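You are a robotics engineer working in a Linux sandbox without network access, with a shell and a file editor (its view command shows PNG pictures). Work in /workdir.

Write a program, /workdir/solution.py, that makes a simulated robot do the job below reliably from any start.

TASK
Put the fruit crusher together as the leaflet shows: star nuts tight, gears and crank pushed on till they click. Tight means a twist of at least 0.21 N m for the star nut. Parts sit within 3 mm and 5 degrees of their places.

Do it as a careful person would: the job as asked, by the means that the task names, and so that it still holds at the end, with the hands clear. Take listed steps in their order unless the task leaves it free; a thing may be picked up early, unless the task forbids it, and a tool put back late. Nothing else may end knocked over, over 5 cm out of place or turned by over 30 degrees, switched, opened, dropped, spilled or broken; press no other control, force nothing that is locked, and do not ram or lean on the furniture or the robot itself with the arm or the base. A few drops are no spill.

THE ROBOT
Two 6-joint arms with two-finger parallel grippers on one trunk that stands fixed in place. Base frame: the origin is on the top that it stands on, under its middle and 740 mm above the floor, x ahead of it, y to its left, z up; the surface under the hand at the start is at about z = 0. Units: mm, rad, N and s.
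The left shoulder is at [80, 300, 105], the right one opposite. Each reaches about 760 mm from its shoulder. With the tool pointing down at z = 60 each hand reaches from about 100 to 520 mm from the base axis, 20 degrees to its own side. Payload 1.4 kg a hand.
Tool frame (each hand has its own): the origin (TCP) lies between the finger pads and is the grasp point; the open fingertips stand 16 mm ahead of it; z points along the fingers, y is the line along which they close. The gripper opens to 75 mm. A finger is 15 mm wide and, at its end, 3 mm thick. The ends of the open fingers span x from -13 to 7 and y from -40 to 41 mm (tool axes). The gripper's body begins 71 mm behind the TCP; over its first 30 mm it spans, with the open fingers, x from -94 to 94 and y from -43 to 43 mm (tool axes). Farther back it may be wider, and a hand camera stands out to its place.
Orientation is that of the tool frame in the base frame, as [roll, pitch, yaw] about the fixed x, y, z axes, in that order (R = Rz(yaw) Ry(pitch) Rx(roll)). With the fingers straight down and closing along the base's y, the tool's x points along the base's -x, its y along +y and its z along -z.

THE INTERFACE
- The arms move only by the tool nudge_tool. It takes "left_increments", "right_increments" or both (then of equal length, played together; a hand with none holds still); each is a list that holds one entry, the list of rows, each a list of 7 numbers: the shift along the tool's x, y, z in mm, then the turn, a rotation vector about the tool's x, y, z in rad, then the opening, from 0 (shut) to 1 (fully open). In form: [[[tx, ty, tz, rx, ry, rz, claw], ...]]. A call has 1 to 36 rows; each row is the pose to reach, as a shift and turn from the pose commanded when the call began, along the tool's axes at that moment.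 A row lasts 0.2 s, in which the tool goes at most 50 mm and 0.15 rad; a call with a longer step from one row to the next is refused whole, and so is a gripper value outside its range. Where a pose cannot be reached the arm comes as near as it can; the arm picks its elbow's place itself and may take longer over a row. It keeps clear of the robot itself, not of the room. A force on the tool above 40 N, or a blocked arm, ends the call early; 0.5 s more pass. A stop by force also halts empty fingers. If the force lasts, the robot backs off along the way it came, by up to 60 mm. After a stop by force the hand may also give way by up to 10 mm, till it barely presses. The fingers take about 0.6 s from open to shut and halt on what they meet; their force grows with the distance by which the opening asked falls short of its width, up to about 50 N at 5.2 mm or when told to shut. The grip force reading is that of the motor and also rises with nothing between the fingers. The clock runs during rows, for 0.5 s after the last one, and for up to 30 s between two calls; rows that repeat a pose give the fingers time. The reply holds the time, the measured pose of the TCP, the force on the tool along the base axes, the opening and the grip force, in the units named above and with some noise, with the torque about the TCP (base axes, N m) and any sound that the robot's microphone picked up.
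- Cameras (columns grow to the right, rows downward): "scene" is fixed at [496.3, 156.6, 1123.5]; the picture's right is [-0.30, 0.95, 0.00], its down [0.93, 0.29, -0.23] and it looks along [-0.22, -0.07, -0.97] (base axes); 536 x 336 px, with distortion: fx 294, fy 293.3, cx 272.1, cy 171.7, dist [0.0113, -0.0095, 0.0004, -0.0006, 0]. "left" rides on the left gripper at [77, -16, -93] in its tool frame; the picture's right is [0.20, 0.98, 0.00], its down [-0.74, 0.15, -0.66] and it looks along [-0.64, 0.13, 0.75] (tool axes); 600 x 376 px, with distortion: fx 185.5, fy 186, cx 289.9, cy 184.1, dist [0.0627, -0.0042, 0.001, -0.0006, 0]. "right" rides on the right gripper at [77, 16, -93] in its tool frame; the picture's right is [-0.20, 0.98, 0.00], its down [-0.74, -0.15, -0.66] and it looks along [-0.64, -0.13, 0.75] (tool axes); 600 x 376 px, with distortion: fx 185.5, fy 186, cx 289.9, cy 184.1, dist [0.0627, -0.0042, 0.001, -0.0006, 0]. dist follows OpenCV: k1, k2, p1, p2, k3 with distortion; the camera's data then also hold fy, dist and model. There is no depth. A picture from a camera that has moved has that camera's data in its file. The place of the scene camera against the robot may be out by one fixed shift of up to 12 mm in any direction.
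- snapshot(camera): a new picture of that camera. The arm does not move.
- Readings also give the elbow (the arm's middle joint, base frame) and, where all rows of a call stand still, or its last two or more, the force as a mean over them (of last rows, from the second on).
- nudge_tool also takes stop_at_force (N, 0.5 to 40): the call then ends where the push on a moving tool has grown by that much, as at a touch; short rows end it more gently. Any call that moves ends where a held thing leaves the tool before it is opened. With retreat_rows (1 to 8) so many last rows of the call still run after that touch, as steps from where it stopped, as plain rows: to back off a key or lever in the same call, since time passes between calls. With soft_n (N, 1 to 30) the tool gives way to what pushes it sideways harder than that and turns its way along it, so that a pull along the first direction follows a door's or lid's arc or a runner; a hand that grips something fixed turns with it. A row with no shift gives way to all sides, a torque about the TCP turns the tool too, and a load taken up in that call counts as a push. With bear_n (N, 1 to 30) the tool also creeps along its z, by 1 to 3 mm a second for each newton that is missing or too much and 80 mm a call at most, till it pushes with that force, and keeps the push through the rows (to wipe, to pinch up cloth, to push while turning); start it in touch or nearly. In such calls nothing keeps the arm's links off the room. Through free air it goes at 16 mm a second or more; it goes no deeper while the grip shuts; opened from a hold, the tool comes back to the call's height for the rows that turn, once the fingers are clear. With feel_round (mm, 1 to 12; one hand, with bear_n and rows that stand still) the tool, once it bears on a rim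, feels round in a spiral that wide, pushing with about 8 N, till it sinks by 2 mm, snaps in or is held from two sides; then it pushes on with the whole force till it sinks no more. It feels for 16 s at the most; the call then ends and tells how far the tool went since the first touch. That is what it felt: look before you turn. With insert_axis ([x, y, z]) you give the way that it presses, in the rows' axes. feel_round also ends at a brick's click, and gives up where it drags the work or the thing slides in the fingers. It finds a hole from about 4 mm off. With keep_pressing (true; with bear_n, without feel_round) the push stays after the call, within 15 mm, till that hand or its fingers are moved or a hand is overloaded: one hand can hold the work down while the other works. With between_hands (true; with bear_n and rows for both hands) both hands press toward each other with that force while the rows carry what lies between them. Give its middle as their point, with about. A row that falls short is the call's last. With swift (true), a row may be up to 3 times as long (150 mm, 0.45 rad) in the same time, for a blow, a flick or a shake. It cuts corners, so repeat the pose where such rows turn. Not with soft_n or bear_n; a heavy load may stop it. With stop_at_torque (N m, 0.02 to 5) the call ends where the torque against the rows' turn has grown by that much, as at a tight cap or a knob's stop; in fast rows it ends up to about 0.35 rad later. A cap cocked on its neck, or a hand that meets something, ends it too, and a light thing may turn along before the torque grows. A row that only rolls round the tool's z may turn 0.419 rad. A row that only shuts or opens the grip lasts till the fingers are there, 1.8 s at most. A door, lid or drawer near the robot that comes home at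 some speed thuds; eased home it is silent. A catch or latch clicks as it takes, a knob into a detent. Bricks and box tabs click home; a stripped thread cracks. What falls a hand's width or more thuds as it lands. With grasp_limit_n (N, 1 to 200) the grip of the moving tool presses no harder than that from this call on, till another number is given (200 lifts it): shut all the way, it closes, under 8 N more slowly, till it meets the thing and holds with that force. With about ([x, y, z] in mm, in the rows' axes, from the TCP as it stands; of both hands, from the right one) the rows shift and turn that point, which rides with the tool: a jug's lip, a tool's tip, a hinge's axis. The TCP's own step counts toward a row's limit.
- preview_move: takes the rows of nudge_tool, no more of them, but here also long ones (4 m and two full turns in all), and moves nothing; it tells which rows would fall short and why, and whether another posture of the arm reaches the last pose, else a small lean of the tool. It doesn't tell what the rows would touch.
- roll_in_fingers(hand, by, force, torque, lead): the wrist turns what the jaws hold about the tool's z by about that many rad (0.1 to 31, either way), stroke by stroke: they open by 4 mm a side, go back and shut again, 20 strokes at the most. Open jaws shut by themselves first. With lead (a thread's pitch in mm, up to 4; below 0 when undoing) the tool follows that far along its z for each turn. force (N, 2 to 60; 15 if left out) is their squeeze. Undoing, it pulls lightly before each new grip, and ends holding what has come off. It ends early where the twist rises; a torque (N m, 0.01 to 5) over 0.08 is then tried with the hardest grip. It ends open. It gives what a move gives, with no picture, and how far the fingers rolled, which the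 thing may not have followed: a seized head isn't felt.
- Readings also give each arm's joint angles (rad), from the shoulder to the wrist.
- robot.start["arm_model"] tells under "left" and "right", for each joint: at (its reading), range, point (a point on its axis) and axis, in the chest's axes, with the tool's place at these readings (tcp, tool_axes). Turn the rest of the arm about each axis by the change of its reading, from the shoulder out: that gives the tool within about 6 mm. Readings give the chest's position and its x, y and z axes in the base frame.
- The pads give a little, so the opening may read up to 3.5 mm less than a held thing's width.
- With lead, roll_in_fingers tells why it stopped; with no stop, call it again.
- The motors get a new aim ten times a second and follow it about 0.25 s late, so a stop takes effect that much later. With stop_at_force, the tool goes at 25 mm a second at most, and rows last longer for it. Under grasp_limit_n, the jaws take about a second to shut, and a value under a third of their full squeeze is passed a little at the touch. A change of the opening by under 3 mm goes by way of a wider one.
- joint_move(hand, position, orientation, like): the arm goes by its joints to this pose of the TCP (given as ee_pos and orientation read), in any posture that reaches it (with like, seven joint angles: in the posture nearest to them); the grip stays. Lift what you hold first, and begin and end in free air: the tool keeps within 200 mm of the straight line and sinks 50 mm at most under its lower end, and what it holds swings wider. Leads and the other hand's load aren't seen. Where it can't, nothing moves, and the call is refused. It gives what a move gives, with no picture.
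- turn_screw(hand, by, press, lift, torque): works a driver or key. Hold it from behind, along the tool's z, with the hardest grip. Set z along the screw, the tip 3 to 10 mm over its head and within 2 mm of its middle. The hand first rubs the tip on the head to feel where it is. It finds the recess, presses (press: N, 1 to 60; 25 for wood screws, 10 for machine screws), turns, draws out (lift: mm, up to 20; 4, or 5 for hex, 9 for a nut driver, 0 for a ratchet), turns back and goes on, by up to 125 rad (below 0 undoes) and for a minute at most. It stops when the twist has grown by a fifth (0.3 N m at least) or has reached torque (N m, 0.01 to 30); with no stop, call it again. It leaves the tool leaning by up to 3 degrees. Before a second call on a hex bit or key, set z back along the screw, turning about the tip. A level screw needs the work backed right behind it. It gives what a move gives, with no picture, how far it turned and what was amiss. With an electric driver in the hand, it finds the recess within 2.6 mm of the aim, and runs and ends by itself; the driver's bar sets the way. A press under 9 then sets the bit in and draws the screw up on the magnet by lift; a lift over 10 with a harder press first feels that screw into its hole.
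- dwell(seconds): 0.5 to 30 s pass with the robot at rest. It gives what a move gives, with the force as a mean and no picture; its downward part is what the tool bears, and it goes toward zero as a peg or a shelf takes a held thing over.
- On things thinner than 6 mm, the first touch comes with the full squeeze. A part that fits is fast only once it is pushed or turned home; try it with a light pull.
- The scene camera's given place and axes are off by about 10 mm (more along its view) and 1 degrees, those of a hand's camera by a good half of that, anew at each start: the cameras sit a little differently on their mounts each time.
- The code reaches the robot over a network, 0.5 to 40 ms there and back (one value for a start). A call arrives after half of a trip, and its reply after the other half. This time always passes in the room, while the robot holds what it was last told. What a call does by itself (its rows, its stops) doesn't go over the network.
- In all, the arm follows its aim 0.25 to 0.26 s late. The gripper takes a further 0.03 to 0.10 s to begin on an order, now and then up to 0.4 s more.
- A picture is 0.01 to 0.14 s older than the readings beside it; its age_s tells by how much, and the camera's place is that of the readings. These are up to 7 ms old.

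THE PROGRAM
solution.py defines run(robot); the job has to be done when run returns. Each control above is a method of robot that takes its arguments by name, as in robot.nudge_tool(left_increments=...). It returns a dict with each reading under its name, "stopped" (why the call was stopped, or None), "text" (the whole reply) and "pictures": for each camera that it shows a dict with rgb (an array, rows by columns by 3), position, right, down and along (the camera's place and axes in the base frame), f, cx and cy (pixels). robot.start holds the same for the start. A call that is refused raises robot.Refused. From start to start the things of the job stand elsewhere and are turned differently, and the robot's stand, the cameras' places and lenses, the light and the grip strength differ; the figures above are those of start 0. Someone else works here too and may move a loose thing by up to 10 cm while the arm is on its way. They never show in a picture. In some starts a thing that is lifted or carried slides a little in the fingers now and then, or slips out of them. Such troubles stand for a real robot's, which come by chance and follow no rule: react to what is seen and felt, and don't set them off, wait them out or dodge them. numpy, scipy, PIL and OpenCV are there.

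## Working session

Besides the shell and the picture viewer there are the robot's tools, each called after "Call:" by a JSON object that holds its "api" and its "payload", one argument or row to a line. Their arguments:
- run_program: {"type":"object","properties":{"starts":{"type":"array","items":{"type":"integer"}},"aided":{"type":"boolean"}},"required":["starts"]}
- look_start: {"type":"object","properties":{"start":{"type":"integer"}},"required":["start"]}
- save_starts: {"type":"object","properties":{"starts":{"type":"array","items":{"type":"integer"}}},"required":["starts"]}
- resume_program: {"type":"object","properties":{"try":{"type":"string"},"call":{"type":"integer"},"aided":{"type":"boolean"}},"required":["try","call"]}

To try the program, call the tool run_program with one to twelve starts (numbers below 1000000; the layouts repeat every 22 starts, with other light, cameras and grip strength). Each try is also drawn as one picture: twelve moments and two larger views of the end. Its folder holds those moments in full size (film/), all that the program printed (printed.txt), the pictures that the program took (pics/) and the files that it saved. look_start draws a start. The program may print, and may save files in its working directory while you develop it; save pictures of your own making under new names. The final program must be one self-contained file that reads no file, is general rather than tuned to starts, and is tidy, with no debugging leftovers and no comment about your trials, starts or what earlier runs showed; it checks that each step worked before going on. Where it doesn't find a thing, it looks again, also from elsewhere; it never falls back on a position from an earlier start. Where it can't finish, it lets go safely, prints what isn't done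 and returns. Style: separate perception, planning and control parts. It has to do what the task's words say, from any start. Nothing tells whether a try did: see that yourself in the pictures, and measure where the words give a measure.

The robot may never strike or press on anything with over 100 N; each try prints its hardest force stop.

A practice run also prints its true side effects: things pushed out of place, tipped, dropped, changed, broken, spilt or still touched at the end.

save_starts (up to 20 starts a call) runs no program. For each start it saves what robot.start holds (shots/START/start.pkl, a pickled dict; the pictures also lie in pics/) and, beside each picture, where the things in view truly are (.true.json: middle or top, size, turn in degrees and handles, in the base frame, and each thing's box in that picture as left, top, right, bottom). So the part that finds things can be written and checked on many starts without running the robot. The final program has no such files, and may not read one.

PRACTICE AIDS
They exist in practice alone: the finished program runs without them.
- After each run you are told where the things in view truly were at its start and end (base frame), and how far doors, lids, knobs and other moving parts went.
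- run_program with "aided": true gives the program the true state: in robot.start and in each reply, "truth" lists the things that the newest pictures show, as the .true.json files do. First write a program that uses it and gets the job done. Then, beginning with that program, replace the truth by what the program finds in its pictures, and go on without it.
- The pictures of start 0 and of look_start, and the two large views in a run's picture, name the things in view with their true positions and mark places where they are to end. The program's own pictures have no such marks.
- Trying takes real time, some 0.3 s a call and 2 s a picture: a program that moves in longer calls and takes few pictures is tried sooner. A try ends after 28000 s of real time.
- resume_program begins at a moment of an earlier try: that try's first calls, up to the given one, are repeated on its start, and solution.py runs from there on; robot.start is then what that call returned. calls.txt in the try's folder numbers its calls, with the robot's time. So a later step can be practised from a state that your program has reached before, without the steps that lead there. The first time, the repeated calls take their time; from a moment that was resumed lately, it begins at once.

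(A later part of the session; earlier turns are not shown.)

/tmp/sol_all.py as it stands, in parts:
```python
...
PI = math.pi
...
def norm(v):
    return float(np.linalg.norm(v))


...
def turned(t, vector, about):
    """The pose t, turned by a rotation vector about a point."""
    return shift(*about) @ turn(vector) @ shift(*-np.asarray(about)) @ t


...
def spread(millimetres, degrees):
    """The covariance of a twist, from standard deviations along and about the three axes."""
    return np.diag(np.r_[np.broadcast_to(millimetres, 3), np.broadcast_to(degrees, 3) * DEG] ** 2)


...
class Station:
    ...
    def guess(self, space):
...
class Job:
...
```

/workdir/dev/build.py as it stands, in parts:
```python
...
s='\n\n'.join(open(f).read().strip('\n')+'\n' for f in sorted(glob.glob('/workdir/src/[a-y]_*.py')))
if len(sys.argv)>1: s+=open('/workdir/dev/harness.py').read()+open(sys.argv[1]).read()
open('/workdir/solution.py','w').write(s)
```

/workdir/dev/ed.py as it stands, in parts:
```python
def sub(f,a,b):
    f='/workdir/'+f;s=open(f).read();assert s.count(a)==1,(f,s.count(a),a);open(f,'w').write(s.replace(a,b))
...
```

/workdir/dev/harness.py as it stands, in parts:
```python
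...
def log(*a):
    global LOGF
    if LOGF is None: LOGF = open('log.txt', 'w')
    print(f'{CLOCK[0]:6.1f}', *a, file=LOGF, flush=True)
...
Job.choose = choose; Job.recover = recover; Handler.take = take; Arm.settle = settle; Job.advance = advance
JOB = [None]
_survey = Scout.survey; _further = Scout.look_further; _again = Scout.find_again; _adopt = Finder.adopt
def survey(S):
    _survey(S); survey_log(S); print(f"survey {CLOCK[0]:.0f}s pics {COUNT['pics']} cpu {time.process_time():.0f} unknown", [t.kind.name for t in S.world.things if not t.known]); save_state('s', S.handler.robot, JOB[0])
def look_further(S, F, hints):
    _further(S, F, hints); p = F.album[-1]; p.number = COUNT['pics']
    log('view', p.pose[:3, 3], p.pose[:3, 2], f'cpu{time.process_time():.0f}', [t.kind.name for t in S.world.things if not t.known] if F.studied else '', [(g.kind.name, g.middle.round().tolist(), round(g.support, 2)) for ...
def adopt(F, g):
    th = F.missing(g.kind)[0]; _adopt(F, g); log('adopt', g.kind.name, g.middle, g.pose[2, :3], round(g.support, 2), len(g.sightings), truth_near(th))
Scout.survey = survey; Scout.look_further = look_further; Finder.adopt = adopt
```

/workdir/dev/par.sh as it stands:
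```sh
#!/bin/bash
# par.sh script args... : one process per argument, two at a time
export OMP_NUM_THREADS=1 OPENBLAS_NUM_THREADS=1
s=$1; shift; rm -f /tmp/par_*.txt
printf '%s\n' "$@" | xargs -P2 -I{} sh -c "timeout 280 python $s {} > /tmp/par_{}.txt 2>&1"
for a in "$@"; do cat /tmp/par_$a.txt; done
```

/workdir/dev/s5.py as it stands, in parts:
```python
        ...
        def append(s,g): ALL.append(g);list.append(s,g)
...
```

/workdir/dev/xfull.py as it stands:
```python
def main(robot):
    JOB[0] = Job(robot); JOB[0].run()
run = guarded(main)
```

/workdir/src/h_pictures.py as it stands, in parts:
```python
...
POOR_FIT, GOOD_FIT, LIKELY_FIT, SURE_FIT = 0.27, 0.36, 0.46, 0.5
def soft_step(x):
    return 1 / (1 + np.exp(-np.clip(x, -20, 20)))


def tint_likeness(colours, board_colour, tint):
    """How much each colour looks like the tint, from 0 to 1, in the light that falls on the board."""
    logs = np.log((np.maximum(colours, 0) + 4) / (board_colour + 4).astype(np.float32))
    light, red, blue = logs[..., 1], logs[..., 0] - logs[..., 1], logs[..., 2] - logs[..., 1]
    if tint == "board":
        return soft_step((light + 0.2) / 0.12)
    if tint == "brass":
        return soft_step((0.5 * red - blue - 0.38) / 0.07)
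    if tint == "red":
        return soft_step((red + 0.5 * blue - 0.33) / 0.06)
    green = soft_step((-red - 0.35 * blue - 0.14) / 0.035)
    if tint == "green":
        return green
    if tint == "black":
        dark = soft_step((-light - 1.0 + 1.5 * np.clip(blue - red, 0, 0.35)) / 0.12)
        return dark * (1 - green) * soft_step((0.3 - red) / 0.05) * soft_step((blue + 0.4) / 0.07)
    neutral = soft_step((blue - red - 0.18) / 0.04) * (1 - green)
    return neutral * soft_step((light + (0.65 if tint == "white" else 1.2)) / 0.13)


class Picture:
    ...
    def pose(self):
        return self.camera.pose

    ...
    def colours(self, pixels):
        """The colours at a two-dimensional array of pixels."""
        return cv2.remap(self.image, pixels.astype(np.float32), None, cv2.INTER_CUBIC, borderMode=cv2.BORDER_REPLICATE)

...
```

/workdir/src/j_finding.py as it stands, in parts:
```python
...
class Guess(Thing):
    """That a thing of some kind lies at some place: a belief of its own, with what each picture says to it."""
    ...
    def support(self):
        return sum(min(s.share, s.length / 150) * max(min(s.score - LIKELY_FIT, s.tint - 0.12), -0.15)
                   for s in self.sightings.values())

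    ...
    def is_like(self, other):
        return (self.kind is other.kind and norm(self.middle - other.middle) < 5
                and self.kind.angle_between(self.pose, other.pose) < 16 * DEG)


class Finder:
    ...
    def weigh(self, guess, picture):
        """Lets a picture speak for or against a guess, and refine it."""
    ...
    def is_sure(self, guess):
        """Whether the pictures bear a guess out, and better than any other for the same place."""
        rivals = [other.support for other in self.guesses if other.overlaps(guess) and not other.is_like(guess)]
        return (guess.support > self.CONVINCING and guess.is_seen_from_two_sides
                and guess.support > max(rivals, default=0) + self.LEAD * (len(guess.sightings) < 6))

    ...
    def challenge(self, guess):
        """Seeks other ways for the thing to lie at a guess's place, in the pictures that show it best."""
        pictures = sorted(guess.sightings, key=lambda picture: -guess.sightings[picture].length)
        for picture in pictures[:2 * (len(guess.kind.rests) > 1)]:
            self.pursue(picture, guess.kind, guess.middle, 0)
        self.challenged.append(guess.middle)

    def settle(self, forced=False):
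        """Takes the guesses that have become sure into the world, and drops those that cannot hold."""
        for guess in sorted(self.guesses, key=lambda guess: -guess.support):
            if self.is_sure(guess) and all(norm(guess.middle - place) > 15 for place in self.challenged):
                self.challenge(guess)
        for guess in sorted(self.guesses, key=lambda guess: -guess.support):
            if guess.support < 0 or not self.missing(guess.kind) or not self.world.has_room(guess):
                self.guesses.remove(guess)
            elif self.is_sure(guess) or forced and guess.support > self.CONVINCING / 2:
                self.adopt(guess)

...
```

View /workdir/out/a.png

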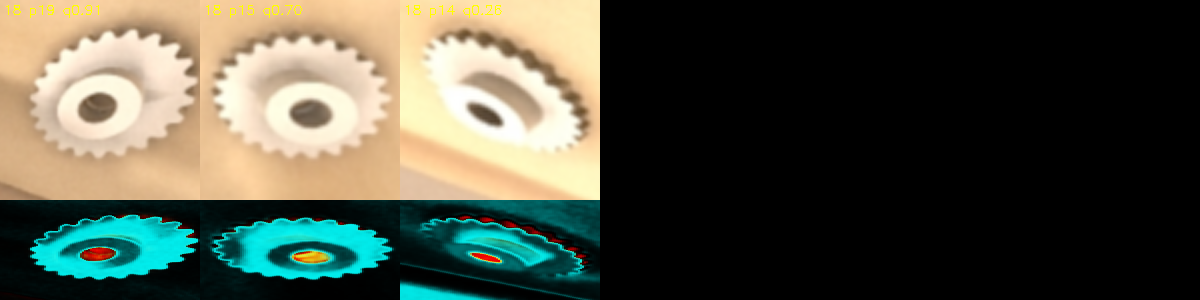

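```bash
cd /workdir/dev; export OMP_NUM_THREADS=1 OPENBLAS_NUM_THREADS=1; python - <<'E'
from ed import *
sub('src/h_pictures.py',"green = soft_step((-red - 0.35 * blue - 0.14) / 0.035)","green = soft_step((-red - 0.35 * blue - 0.14) / 0.035) * (colours[..., 0] < 235)")
f='src/j_finding.py'
sub(f,"max(min(s.score - LIKELY_FIT, s.tint - 0.12), -0.15)\n","\n                   max(min(s.score - LIKELY_FIT, max(s.tint - 0.12, s.edges - 0.72)), -0.15)\n")
sub(f,"s.length / 150) * \n                   max(","s.length / 150)\n                   * max(")
sub(f,'''        self.challenged.append(guess.middle)
''','''        reversed_guess = Guess(guess.kind, turned(guess.pose, PI * Z, guess.pose[:3, 3]), spread((2, 2, 0.4), (0.4, 0.4, 2)))
        if not any(reversed_guess.is_like(other) for other in self.guesses):
            for picture in pictures:
                self.weigh(reversed_guess, picture)
            self.guesses.append(reversed_guess)
        self.challenged.append(guess.middle)
''')
sub(f,"if self.is_sure(guess) and all(norm(guess.middle - place) > 15 for place in self.challenged):","if guess.support > self.CONVINCING and all(norm(guess.middle - place) > 15 for place in self.challenged):")
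f='dev/harness.py'
sub(f,"JOB = [None]","""JOB = [None]
_persist = Job.persist; SKIP = [True]
def persist(J, step, is_done):
    ok = _persist(J, step, is_done); seat = getattr(step, 'args', [None])[0]
    if not ok and seat is not None:
        print('GAVE UP', J.seats.index(seat), seat.name); log('GAVE UP', seat.name)
        if SKIP[0] and J.seats.index(seat) >= 8 and _persist(J, J.withdraw, lambda: all(not h.held for h in J.world.hands)): return True
    return ok
Job.persist = persist""")
E
./par.sh s5.py 0 5 18 1; sed -i 's/^    JOB\[0\] = Job(robot); /    Job.MOST_SETBACKS = 4; JOB[0] = Job(robot); /' xfull.py; cat xfull.py; python build.py xfull.py
```

```text
== start 0 43s 61 pursuits 45 guesses; least true support 0.26
  MISSED crank [459.0, 420.0, 38.0] 14
      crank 0.06 False d [-0.5  2.7  3.2] a 7 tilt 14 19:55/58s8 14:43/45
  MISSED star nut [211.0, 461.0, 12.0] 3
      star nut 0.11 True d [ 1.3  1.7 -2. ] a 1 tilt 3 13:52/52 20:56/45
      star nut 0.08 True d [-1.1  5.4  2.2] a 142 tilt 3 13:58/38 20:53/35
  MISSED star nut [437.0, 123.0, 24.0] 0
      star nut 0.16 True d [ 2.3  0.5 -1.3] a 2 tilt 0 5:60/40 6:54/33 13:52/20s7 20:58/36 15:54/37
      star nut -0.11 False FALSE near star nut 12 5:50/47 6:35/1
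== start 5 51s 74 pursuits 72 guesses; least true support 0.41
  MISSED hopper [301.0, -384.0, 46.0] 0
      hopper 0.16 True d [-0.  -0.9 -0.3] a 1 tilt 0 19:63/60s8 13:57/36s8
  MISSED black gear [515.0, 317.0, 16.0] 18
      black gear 0.49 False d [0.6 1.2 0.9] a 5 tilt 18 15:79/81 17:80/80s4
      black gear 0.49 False d [-1.4  2.2  2.3] a 5 tilt 18 17:83/83s4 15:78/81
== start 18 36s 54 pursuits 65 guesses; least true support 0.62
  MISSED star nut [98.0, 441.0, 12.0] 180
      star nut 0.21 False d [ 0.5 -0.6 -1.6] a 0 tilt 180 16:70/60
== start 1 28s 46 pursuits 53 guesses; least true support 0.34
def main(robot):
    Job.MOST_SETBACKS = 4; JOB[0] = Job(robot); JOB[0].run()
run = guarded(main)
```

Call:
{"api": "run_program", "payload": {
  "starts": [1,4,5,8,10,13],
  "aided": true
}}

```text
start 1: the program ran to its end; ended at 1464 s after 821 calls; force stops 0; side effects: none; picture: runs/021_start1/film.png
truly, at the start (base frame, mm): pulp dish middle [197.0, -200.0, 30.0], turned -99.0 degrees; bearing middle [455.0, -139.0, 29.0], turned 126.0 degrees; bearing middle [433.0, 27.0, 29.0], turned 26.0 degrees; bearing middle [454.0, -329.0, 29.0], turned -45.0 degrees; bearing middle [522.0, 86.0, 17.0], turned -1.0 degrees; long-shafted roller middle [214.0, 159.0, 32.0], turned 0.0 degrees; short-shafted roller middle [299.0, 150.0, 32.0], turned 0.0 degrees; hopper middle [283.0, -410.0, 46.0], turned -110.0 degrees; white gear middle [158.0, 203.0, 19.0], turned 96.0 degrees; black gear middle [503.0, 144.0, 19.0], turned -157.0 degrees; crank middle [367.0, 318.0, 38.0], turned -56.0 degrees; star nut middle [211.0, 369.0, 24.0], turned 5.0 degrees; star nut middle [271.0, 302.0, 24.0], turned -122.0 degrees; crusher frame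 middle [290.0, -40.0, 70.0], turned 90.0 degrees; crusher board middle [330.0, -30.0, 13.0], turned 90.0 degrees; pink straining cloth middle [399.0, 679.0, 13.0], its own corners [[316.0, 798.0, 1.0], [301.0, 579.0, 2.0], [470.0, 553.0, 2.0], [475.0, 787.0, 1.0]], 37% lying open
truly, at the end (base frame, mm): bearing middle [313.0, 10.0, 99.0], turned 90.0 degrees; bearing middle [269.0, 11.0, 99.0], turned -91.0 degrees; long-shafted roller middle [312.0, -27.0, 95.0], turned 0.0 degrees; short-shafted roller middle [269.0, -35.0, 95.0], turned -1.0 degrees; hopper middle [291.0, -46.0, 151.0], turned -91.0 degrees; white gear middle [312.0, 32.0, 94.0], turned 0.0 degrees; black gear middle [270.0, 34.0, 94.0], turned -1.0 degrees; crank middle [324.0, 78.0, 56.0], turned -141.0 degrees; star nut middle [385.0, -47.0, 131.0], turned 126.0 degrees; star nut middle [195.0, -45.0, 131.0], turned -106.0 degrees; pink straining cloth middle [399.0, 679.0, 13.0], its own corners [[316.0, 798.0, 1.0], [301.0, 579.0, 2.0], [470.0, 553.0, 2.0], [475.0, 787.0, 1.0]], 37% lying open; crusher frame middle [290.0, -46.0, 70.0], turned 89.0 degrees
survey 161s pics 25 cpu 60 unknown []
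the crank lies 9 mm and 2 degrees from where it did
The fruit crusher is put together.
clock 1464 cpu 145 {'calls': 821, 'pics': 141}

start 4: the program ran to its end; ended at 1421 s after 815 calls; force stops 0; side effects: none; picture: runs/021_start4/film.png
truly, at the start (base frame, mm): pulp dish middle [250.0, -190.0, 30.0], turned 90.0 degrees; bearing middle [375.0, -239.0, 29.0], turned -13.0 degrees; bearing middle [513.0, -183.0, 17.0], turned 0.0 degrees; bearing middle [454.0, -82.0, 29.0], turned 179.0 degrees; bearing middle [136.0, -13.0, 17.0], turned 113.0 degrees; long-shafted roller middle [214.0, 159.0, 32.0], turned 0.0 degrees; short-shafted roller middle [299.0, 150.0, 32.0], turned 0.0 degrees; hopper middle [347.0, -436.0, 46.0], turned -154.0 degrees; white gear middle [502.0, 95.0, 19.0], turned -42.0 degrees; black gear middle [356.0, 350.0, 22.0], turned -59.0 degrees; crank middle [473.0, 310.0, 38.0], turned 140.0 degrees; star nut middle [379.0, 121.0, 24.0], turned 69.0 degrees; star nut middle [363.0, 279.0, 24.0], turned 49.0 degrees; crusher frame middle [290.0, -40.0, 70.0], turned 90.0 degrees; crusher board middle [330.0, -30.0, 13.0], turned 90.0 degrees; pink straining cloth middle [399.0, 679.0, 13.0], its own corners [[316.0, 798.0, 1.0], [301.0, 579.0, 2.0], [470.0, 553.0, 2.0], [475.0, 787.0, 1.0]], 37% lying open
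truly, at the end (base frame, mm): long-shafted roller middle [311.0, -21.0, 95.0], turned 0.0 degrees; short-shafted roller middle [267.0, -29.0, 95.0], turned 0.0 degrees; hopper middle [290.0, -39.0, 151.0], turned -90.0 degrees; crank middle [456.0, 190.0, 38.0], turned -30.0 degrees; star nut middle [385.0, -40.0, 131.0], turned 148.0 degrees; star nut middle [195.0, -40.0, 131.0], turned 18.0 degrees; pink straining cloth middle [399.0, 679.0, 13.0], its own corners [[316.0, 798.0, 1.0], [301.0, 579.0, 2.0], [470.0, 553.0, 2.0], [475.0, 787.0, 1.0]], 37% lying open; crusher frame middle [290.0, -40.0, 70.0], turned 90.0 degrees
survey 123s pics 19 cpu 49 unknown []
the right hand does not get round the hopper
the right hand does not get round the star nut
GAVE UP 12 crank
Not done: crank
clock 1421 cpu 163 {'calls': 815, 'pics': 171}

start 5: the program ran to its end; ended at 1125 s after 658 calls; force stops 0; side effects: none; picture: runs/021_start5/film.png
truly, at the start (base frame, mm): pulp dish middle [250.0, -140.0, 30.0], turned 90.0 degrees; bearing middle [458.0, -20.0, 29.0], turned -25.0 degrees; bearing middle [491.0, -373.0, 29.0], turned -24.0 degrees; bearing middle [483.0, -163.0, 29.0], turned -105.0 degrees; bearing middle [410.0, -163.0, 29.0], turned -175.0 degrees; long-shafted roller middle [214.0, 209.0, 32.0], turned 0.0 degrees; short-shafted roller middle [299.0, 199.0, 32.0], turned 0.0 degrees; hopper middle [301.0, -384.0, 46.0], turned -11.0 degrees; white gear middle [502.0, 149.0, 20.0], turned -66.0 degrees; black gear middle [515.0, 317.0, 16.0], turned 102.0 degrees; crank middle [364.0, 204.0, 38.0], turned 73.0 degrees; star nut middle [474.0, 259.0, 24.0], turned 80.0 degrees; star nut middle [228.0, 422.0,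 24.0], turned 73.0 degrees; crusher board middle [330.0, 20.0, 13.0], turned 90.0 degrees; crusher frame middle [290.0, 10.0, 70.0], turned 90.0 degrees; pink straining cloth middle [399.0, 729.0, 13.0], its own corners [[316.0, 848.0, 1.0], [301.0, 629.0, 2.0], [470.0, 603.0, 2.0], [475.0, 837.0, 1.0]], 37% lying open
truly, at the end (base frame, mm): pulp dish middle [290.0, 7.0, 38.0], turned 91.0 degrees; bearing middle [269.0, -46.0, 99.0], turned -90.0 degrees; bearing middle [313.0, -45.0, 99.0], turned 90.0 degrees; long-shafted roller middle [313.0, -7.0, 95.0], turned 0.0 degrees; short-shafted roller middle [270.0, 2.0, 95.0], turned -180.0 degrees; hopper middle [301.0, -384.0, 46.0], turned -11.0 degrees; white gear middle [503.0, 149.0, 19.0], turned -66.0 degrees; black gear middle [516.0, 317.0, 16.0], turned 103.0 degrees; crank middle [364.0, 204.0, 38.0], turned 73.0 degrees; star nut middle [474.0, 259.0, 24.0], turned 80.0 degrees; star nut middle [228.0, 422.0, 24.0], turned 73.0 degrees; pink straining cloth middle [399.0, 729.0, 13.0], its own corners [[316.0, 848.0, 1.0], [301.0, 629.0, 2.0], [470.0, 603.0, 2.0], [475.0, 837.0, 1.0]], 37% lying open
survey 137s pics 20 cpu 76 unknown []
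the bearing does not go on
the black roller does not sit right
the black roller is not where it was
the black roller is nowhere to be seen
the black roller is nowhere to be seen
GAVE UP 6 black roller
Not done: black roller, hopper, star nut, star nut, white gear, black gear, crank
clock 1125 cpu 195 {'calls': 658, 'pics': 132}

start 8: the program ran to its end; ended at 1638 s after 1005 calls; force stops 0; side effects: none; picture: runs/021_start8/film.png
truly, at the start (base frame, mm): pulp dish middle [250.0, -140.0, 30.0], turned 90.0 degrees; bearing middle [511.0, -234.0, 17.0], turned -153.0 degrees; bearing middle [432.0, 34.0, 29.0], turned -42.0 degrees; bearing middle [525.0, -306.0, 17.0], turned -5.0 degrees; bearing middle [473.0, -315.0, 29.0], turned 145.0 degrees; long-shafted roller middle [214.0, 209.0, 32.0], turned 0.0 degrees; short-shafted roller middle [299.0, 200.0, 32.0], turned 0.0 degrees; hopper middle [265.0, -321.0, 46.0], turned 76.0 degrees; white gear middle [420.0, 245.0, 22.0], turned -125.0 degrees; black gear middle [492.0, 275.0, 22.0], turned -64.0 degrees; crank middle [405.0, 322.0, 38.0], turned -9.0 degrees; star nut middle [295.0, 401.0, 24.0], turned -44.0 degrees; star nut middle [205.0, 430.0, 24.0], turned -154.0 degrees; crusher board middle [330.0, 20.0, 13.0], turned 90.0 degrees; crusher frame middle [290.0, 10.0, 70.0], turned 90.0 degrees; pink straining cloth middle [399.0, 729.0, 13.0], its own corners [[316.0, 848.0, 1.0], [301.0, 629.0, 2.0], [470.0, 603.0, 2.0], [475.0, 837.0, 1.0]], 37% lying open
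truly, at the end (base frame, mm): bearing middle [268.0, 66.0, 99.0], turned -90.0 degrees; bearing middle [313.0, 66.0, 99.0], turned 90.0 degrees; long-shafted roller middle [313.0, 28.0, 95.0], turned 179.0 degrees; short-shafted roller middle [268.0, 19.0, 95.0], turned 0.0 degrees; hopper middle [291.0, 11.0, 151.0], turned 90.0 degrees; white gear middle [313.0, 88.0, 94.0], turned -1.0 degrees; black gear middle [268.0, 88.0, 94.0], turned 0.0 degrees; crank middle [314.0, 134.0, 66.0], turned -65.0 degrees; star nut middle [195.0, 10.0, 131.0], turned 137.0 degrees; star nut middle [385.0, 10.0, 131.0], turned 172.0 degrees; crusher frame middle [290.0, 10.0, 70.0], turned 90.0 degrees
survey 125s pics 19 cpu 49 unknown []
the black gear does not go on
The fruit crusher is put together.
clock 1638 cpu 149 {'calls': 1005, 'pics': 149}

start 10: the program ran to its end; ended at 402 s after 204 calls; force stops 0; side effects: none; picture: runs/021_start10/film.png
truly, at the start (base frame, mm): pulp dish middle [199.0, -206.0, 30.0], turned -86.0 degrees; bearing middle [490.0, -413.0, 29.0], turned 11.0 degrees; bearing middle [282.0, -438.0, 29.0], turned -86.0 degrees; bearing middle [404.0, -436.0, 29.0], turned 164.0 degrees; bearing middle [515.0, -342.0, 17.0], turned 130.0 degrees; long-shafted roller middle [214.0, 159.0, 32.0], turned 0.0 degrees; short-shafted roller middle [299.0, 150.0, 32.0], turned 0.0 degrees; hopper middle [280.0, -340.0, 46.0], turned 90.0 degrees; white gear middle [502.0, 141.0, 20.0], turned 173.0 degrees; black gear middle [462.0, -4.0, 22.0], turned 117.0 degrees; crank middle [192.0, 303.0, 38.0], turned 140.0 degrees; star nut middle [314.0, 369.0, 24.0], turned -95.0 degrees; star nut middle [249.0, 412.0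, 12.0], turned 102.0 degrees; crusher frame middle [290.0, -40.0, 70.0], turned 90.0 degrees; crusher board middle [330.0, -30.0, 13.0], turned 90.0 degrees; pink straining cloth middle [399.0, 679.0, 13.0], its own corners [[316.0, 798.0, 1.0], [301.0, 579.0, 2.0], [470.0, 553.0, 2.0], [475.0, 787.0, 1.0]], 37% lying open
truly, at the end (base frame, mm): pulp dish middle [290.0, -40.0, 38.0], turned -91.0 degrees; bearing middle [268.0, 16.0, 99.0], turned 91.0 degrees; bearing middle [282.0, -438.0, 29.0], turned -86.0 degrees; bearing middle [312.0, 16.0, 99.0], turned -89.0 degrees; bearing middle [312.0, -96.0, 99.0], turned 90.0 degrees; long-shafted roller middle [214.0, 159.0, 32.0], turned 0.0 degrees; short-shafted roller middle [299.0, 150.0, 32.0], turned 0.0 degrees; hopper middle [280.0, -340.0, 46.0], turned 90.0 degrees; white gear middle [502.0, 141.0, 20.0], turned 173.0 degrees; black gear middle [462.0, -4.0, 22.0], turned 117.0 degrees; crank middle [192.0, 303.0, 38.0], turned 140.0 degrees; star nut middle [314.0, 369.0, 24.0], turned -95.0 degrees; star nut middle [249.0, 412.0, 12.0], turned 102.0 degrees; pink straining cloth middle [399.0, 679.0, 13.0], its own corners [[316.0, 798.0, 1.0], [301.0, 579.0, 2.0], [470.0, 553.0, 2.0], [475.0, 787.0, 1.0]], 37% lying open; crusher frame middle [290.0, -40.0, 70.0], turned 90.0 degrees
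survey 151s pics 22 cpu 53 unknown []
the bearing is not where it was
the bearing is not where it was
the bearing is not where it was
the bearing is not where it was
GAVE UP 4 bearing
Not done: bearing, white roller, black roller, hopper, star nut, star nut, white gear, black gear, crank
clock 402 cpu 92 {'calls': 204, 'pics': 68}

start 13: the program ran to its end; ended at 883 s after 629 calls; force stops 0; side effects: none; picture: runs/021_start13/film.png
truly, at the start (base frame, mm): pulp dish middle [250.0, -40.0, 30.0], turned 90.0 degrees; bearing middle [325.0, -284.0, 29.0], turned 112.0 degrees; bearing middle [429.0, -53.0, 29.0], turned 167.0 degrees; bearing middle [367.0, -87.0, 29.0], turned 150.0 degrees; bearing middle [437.0, 37.0, 29.0], turned -105.0 degrees; long-shafted roller middle [214.0, 309.0, 32.0], turned 0.0 degrees; short-shafted roller middle [299.0, 300.0, 32.0], turned 0.0 degrees; hopper middle [280.0, -190.0, 46.0], turned 90.0 degrees; white gear middle [489.0, 108.0, 22.0], turned -39.0 degrees; black gear middle [403.0, 270.0, 22.0], turned -129.0 degrees; crank middle [318.0, 506.0, 38.0], turned -41.0 degrees; star nut middle [480.0, 213.0, 24.0], turned -137.0 degrees; star nut middle [166.0, 440.0, 24.0], turned 21.0 degrees; crusher board middle [330.0, 120.0, 13.0], turned 90.0 degrees; crusher frame middle [290.0, 110.0, 70.0], turned 90.0 degrees
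truly, at the end (base frame, mm): pulp dish middle [293.0, 109.0, 38.0], turned 91.0 degrees; bearing middle [325.0, -284.0, 29.0], turned 112.0 degrees; bearing middle [313.0, 165.0, 99.0], turned -90.0 degrees; bearing middle [257.0, -39.0, 29.0], turned 169.0 degrees; bearing middle [437.0, 37.0, 29.0], turned -105.0 degrees; long-shafted roller middle [215.0, 309.0, 32.0], turned 0.0 degrees; short-shafted roller middle [300.0, 299.0, 32.0], turned 0.0 degrees; hopper middle [280.0, -190.0, 46.0], turned 90.0 degrees; white gear middle [489.0, 108.0, 22.0], turned -39.0 degrees; black gear middle [403.0, 270.0, 22.0], turned -129.0 degrees; crank middle [318.0, 506.0, 38.0], turned -41.0 degrees; star nut middle [480.0, 213.0, 24.0], turned -137.0 degrees; star nut middle [166.0, 440.0, 24.0], turned 21.0 degrees; crusher frame middle [291.0, 110.0, 70.0], turned 90.0 degrees; crusher board middle [330.0, 120.0, 13.0], turned 90.0 degrees
survey 124s pics 19 cpu 54 unknown []
the bearing does not go on
the bearing does not go on
the bearing does not go on
the bearing does not go on
GAVE UP 2 bearing
Not done: bearing, bearing, bearing, white roller, black roller, hopper, star nut, star nut, white gear, black gear, crank
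clock 884 cpu 80 {'calls': 629, 'pics': 67}
```

```bash
cd /workdir; cp -r src out/src_021; cd runs; ls 021_start1; cat 021_start1/printed.txt | cut -c1-400 | head -20; grep -H "DONE\|SETBACK\|GAVE" 021_start1/log.txt 021_start8/log.txt | cut -c11-230
```

```text
calls.txt
film
film.png
log.txt
ov
pics
printed.txt
replies.pkl
solution.py
state_0.pkl
state_1.pkl
state_10.pkl
state_11.pkl
state_12.pkl
state_2.pkl
state_3.pkl
state_4.pkl
state_5.pkl
state_6.pkl
state_7.pkl
state_8.pkl
state_8n.pkl
state_9.pkl
state_9n.pkl
state_s.pkl
survey 161s pics 25 cpu 60 unknown []
the crank lies 9 mm and 2 degrees from where it did
The fruit crusher is put together.
clock 1464 cpu 145 {'calls': 821, 'pics': 141}
/log.txt: 202.6 DONE 0 pulp dish [ 2.1  0.5 -0.   0.3 -0.2 -1. ] (array([ 2.,  1., 26.]), -91.0, 0) [([290.0, -40.0], 90.0)]
/log.txt: 246.1 DONE 1 bearing [-0.6 -0.8 -0.1  0.3  0.8 -0.1] (array([22., 56., 87.]), 90.0, 0) [([290.0, -40.0], 90.0)]
/log.txt: 283.8 DONE 2 bearing [-1.1 -0.5 -0.2 -0.1  1.1 -0.5] (array([-22.,  56.,  87.]), -90.0, 0) [([290.0, -40.0], 90.0)]
/log.txt: 342.1 DONE 3 bearing [ 0.   0.2  0.  -0.5  1.4  0.3] (array([ 22., -56.,  87.]), 90.0, 0) [([290.0, -40.0], 90.0)]
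/log.txt: 390.6 DONE 4 bearing [-0.1  0.3  0.6  0.   0.3 -0.8] (array([-22., -56.,  87.]), -90.0, 0) [([290.0, -40.0], 90.0)]
/log.txt: 438.1 DONE 5 white roller [ 0.7  1.9  1.5  1.4 -0.2  0. ] (array([22., 20., 83.]), 0.0, 90) [([290.0, -40.0], 90.0)]
/log.txt: 478.9 DONE 6 black roller [-0.7 -1.2  0.2 -1.6 -0.1  0. ] (array([-21.,  10.,  83.]), 0.0, 90) [([290.0, -40.0], 90.0)]
/log.txt: 519.5 DONE 7 hopper [ 1.5  1.1  1.6 -0.1  0.1 -0. ] (array([ -1.,   0., 139.]), -90.0, 0) [([290.0, -40.0], 90.0)]
/log.txt: 703.8 DONE 8 star nut [-1.  -1.  -0.3 -0.7 -1.2  0. ] (array([-95.,   0., 119.]), -106.0, 0) [([290.0, -40.0], 90.0)]
/log.txt: 929.4 DONE 9 star nut [ 0.   0.   2.6 -0.  -0.  -0. ] (array([ 95.,   0., 119.]), 127.0, 0) [([290.0, -40.0], 90.0)]
/log.txt:1095.2 DONE 10 white gear [ 0.2 -0.4  0.3 -0.4 -0.   0. ] (array([22., 79., 82.]), 0.0, 90) [([290.0, -40.0], 90.0)]
/log.txt:1228.2 DONE 11 black gear [ 0.3 -1.5 -0.3 -3.1 -1.3 -0. ] (array([-21.,  79.,  82.]), 0.0, 90) [([290.0, -40.0], 90.0)]
/log.txt:1254.4 !! SETBACK the crank lies 9 mm and 2 degrees from where it did advance:3005 > advance:2831 > run:2523 > carry:2401 > check_steady:2361 Setback the crank lies 9 mm and 2 degrees from where it did
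/log.txt:1450.0 DONE 12 crank [ 0. -0. -0. -0. -0.  0.] (array([ 34., 124.,  44.]), -141.0, 107) [([290.0, -46.0], 89.0)]
/log.txt: 174.1 DONE 0 pulp dish [-0.4 -0.2  0.5  0.8 -0.2  0.2] (array([ 0., -1., 26.]), 91.0, 0) [([290.0, 10.0], 90.0)]
/log.txt: 340.1 DONE 1 bearing [ 0.6  0.1  0.8 -0.5 -1.5 -1.2] (array([22., 56., 87.]), 89.0, 0) [([290.0, 10.0], 90.0)]
/log.txt: 384.2 DONE 2 bearing [ 0.3  0.8  0.   0.6 -0.7 -0.2] (array([-22.,  56.,  87.]), -90.0, 0) [([290.0, 10.0], 90.0)]
/log.txt: 576.8 DONE 3 bearing [-0.9 -0.7 -0.5  0.5  0.9 -1. ] (array([ 22., -55.,  87.]), -90.0, 0) [([290.0, 10.0], 90.0)]
/log.txt: 621.8 DONE 4 bearing [ 1.1 -0.  -0.3  0.3 -1.7  1.3] (array([-22., -56.,  87.]), 91.0, 0) [([290.0, 10.0], 90.0)]
/log.txt: 658.9 DONE 5 white roller [-0.4 -1.5 -1.  -0.4  0.4 -0. ] (array([22., 20., 83.]), 0.0, 90) [([290.0, 10.0], 90.0)]
/log.txt: 705.8 DONE 6 black roller [-0.8 -1.7  0.1 -1.  -0.1  0. ] (array([-21.,  11.,  83.]), 0.0, 90) [([290.0, 10.0], 90.0)]
/log.txt: 755.8 DONE 7 hopper [-0.5 -1.3  1.7 -0.4  0.1 -0.5] (array([  0.,   1., 139.]), 90.0, 0) [([290.0, 10.0], 90.0)]
/log.txt: 933.5 DONE 8 star nut [ 0.5  0.7 -0.5 -0.8  0.1 -0. ] (array([-95.,   1., 119.]), 136.0, 0) [([290.0, 10.0], 90.0)]
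/log.txt:1139.2 DONE 9 star nut [-0.3 -1.4  1.5  0.4 -0.1 -0. ] (array([ 95.,   0., 119.]), 171.0, 0) [([290.0, 10.0], 90.0)]
/log.txt:1184.5 DONE 10 white gear [-0.7 -0.1  1.1  0.3  0.6  0. ] (array([22., 80., 82.]), -1.0, 90) [([290.0, 10.0], 90.0)]
/log.txt:1448.5 !! SETBACK the black gear does not go on advance:3005 > advance:2831 > run:2524 > mount:2543 > mount:2514 Setback the black gear does not go on
/log.txt:1508.8 DONE 11 black gear [-0.8 -0.2  0.6  0.1  0.2 -0. ] (array([-22.,  78.,  82.]), -1.0, 90) [([290.0, 10.0], 90.0)]
/log.txt:1626.5 DONE 12 crank [-0.8 -1.5  4.1  0.6  0.9 -0. ] (array([ 24., 124.,  54.]), -65.0, 92) [([290.0, 10.0], 90.0)]
```

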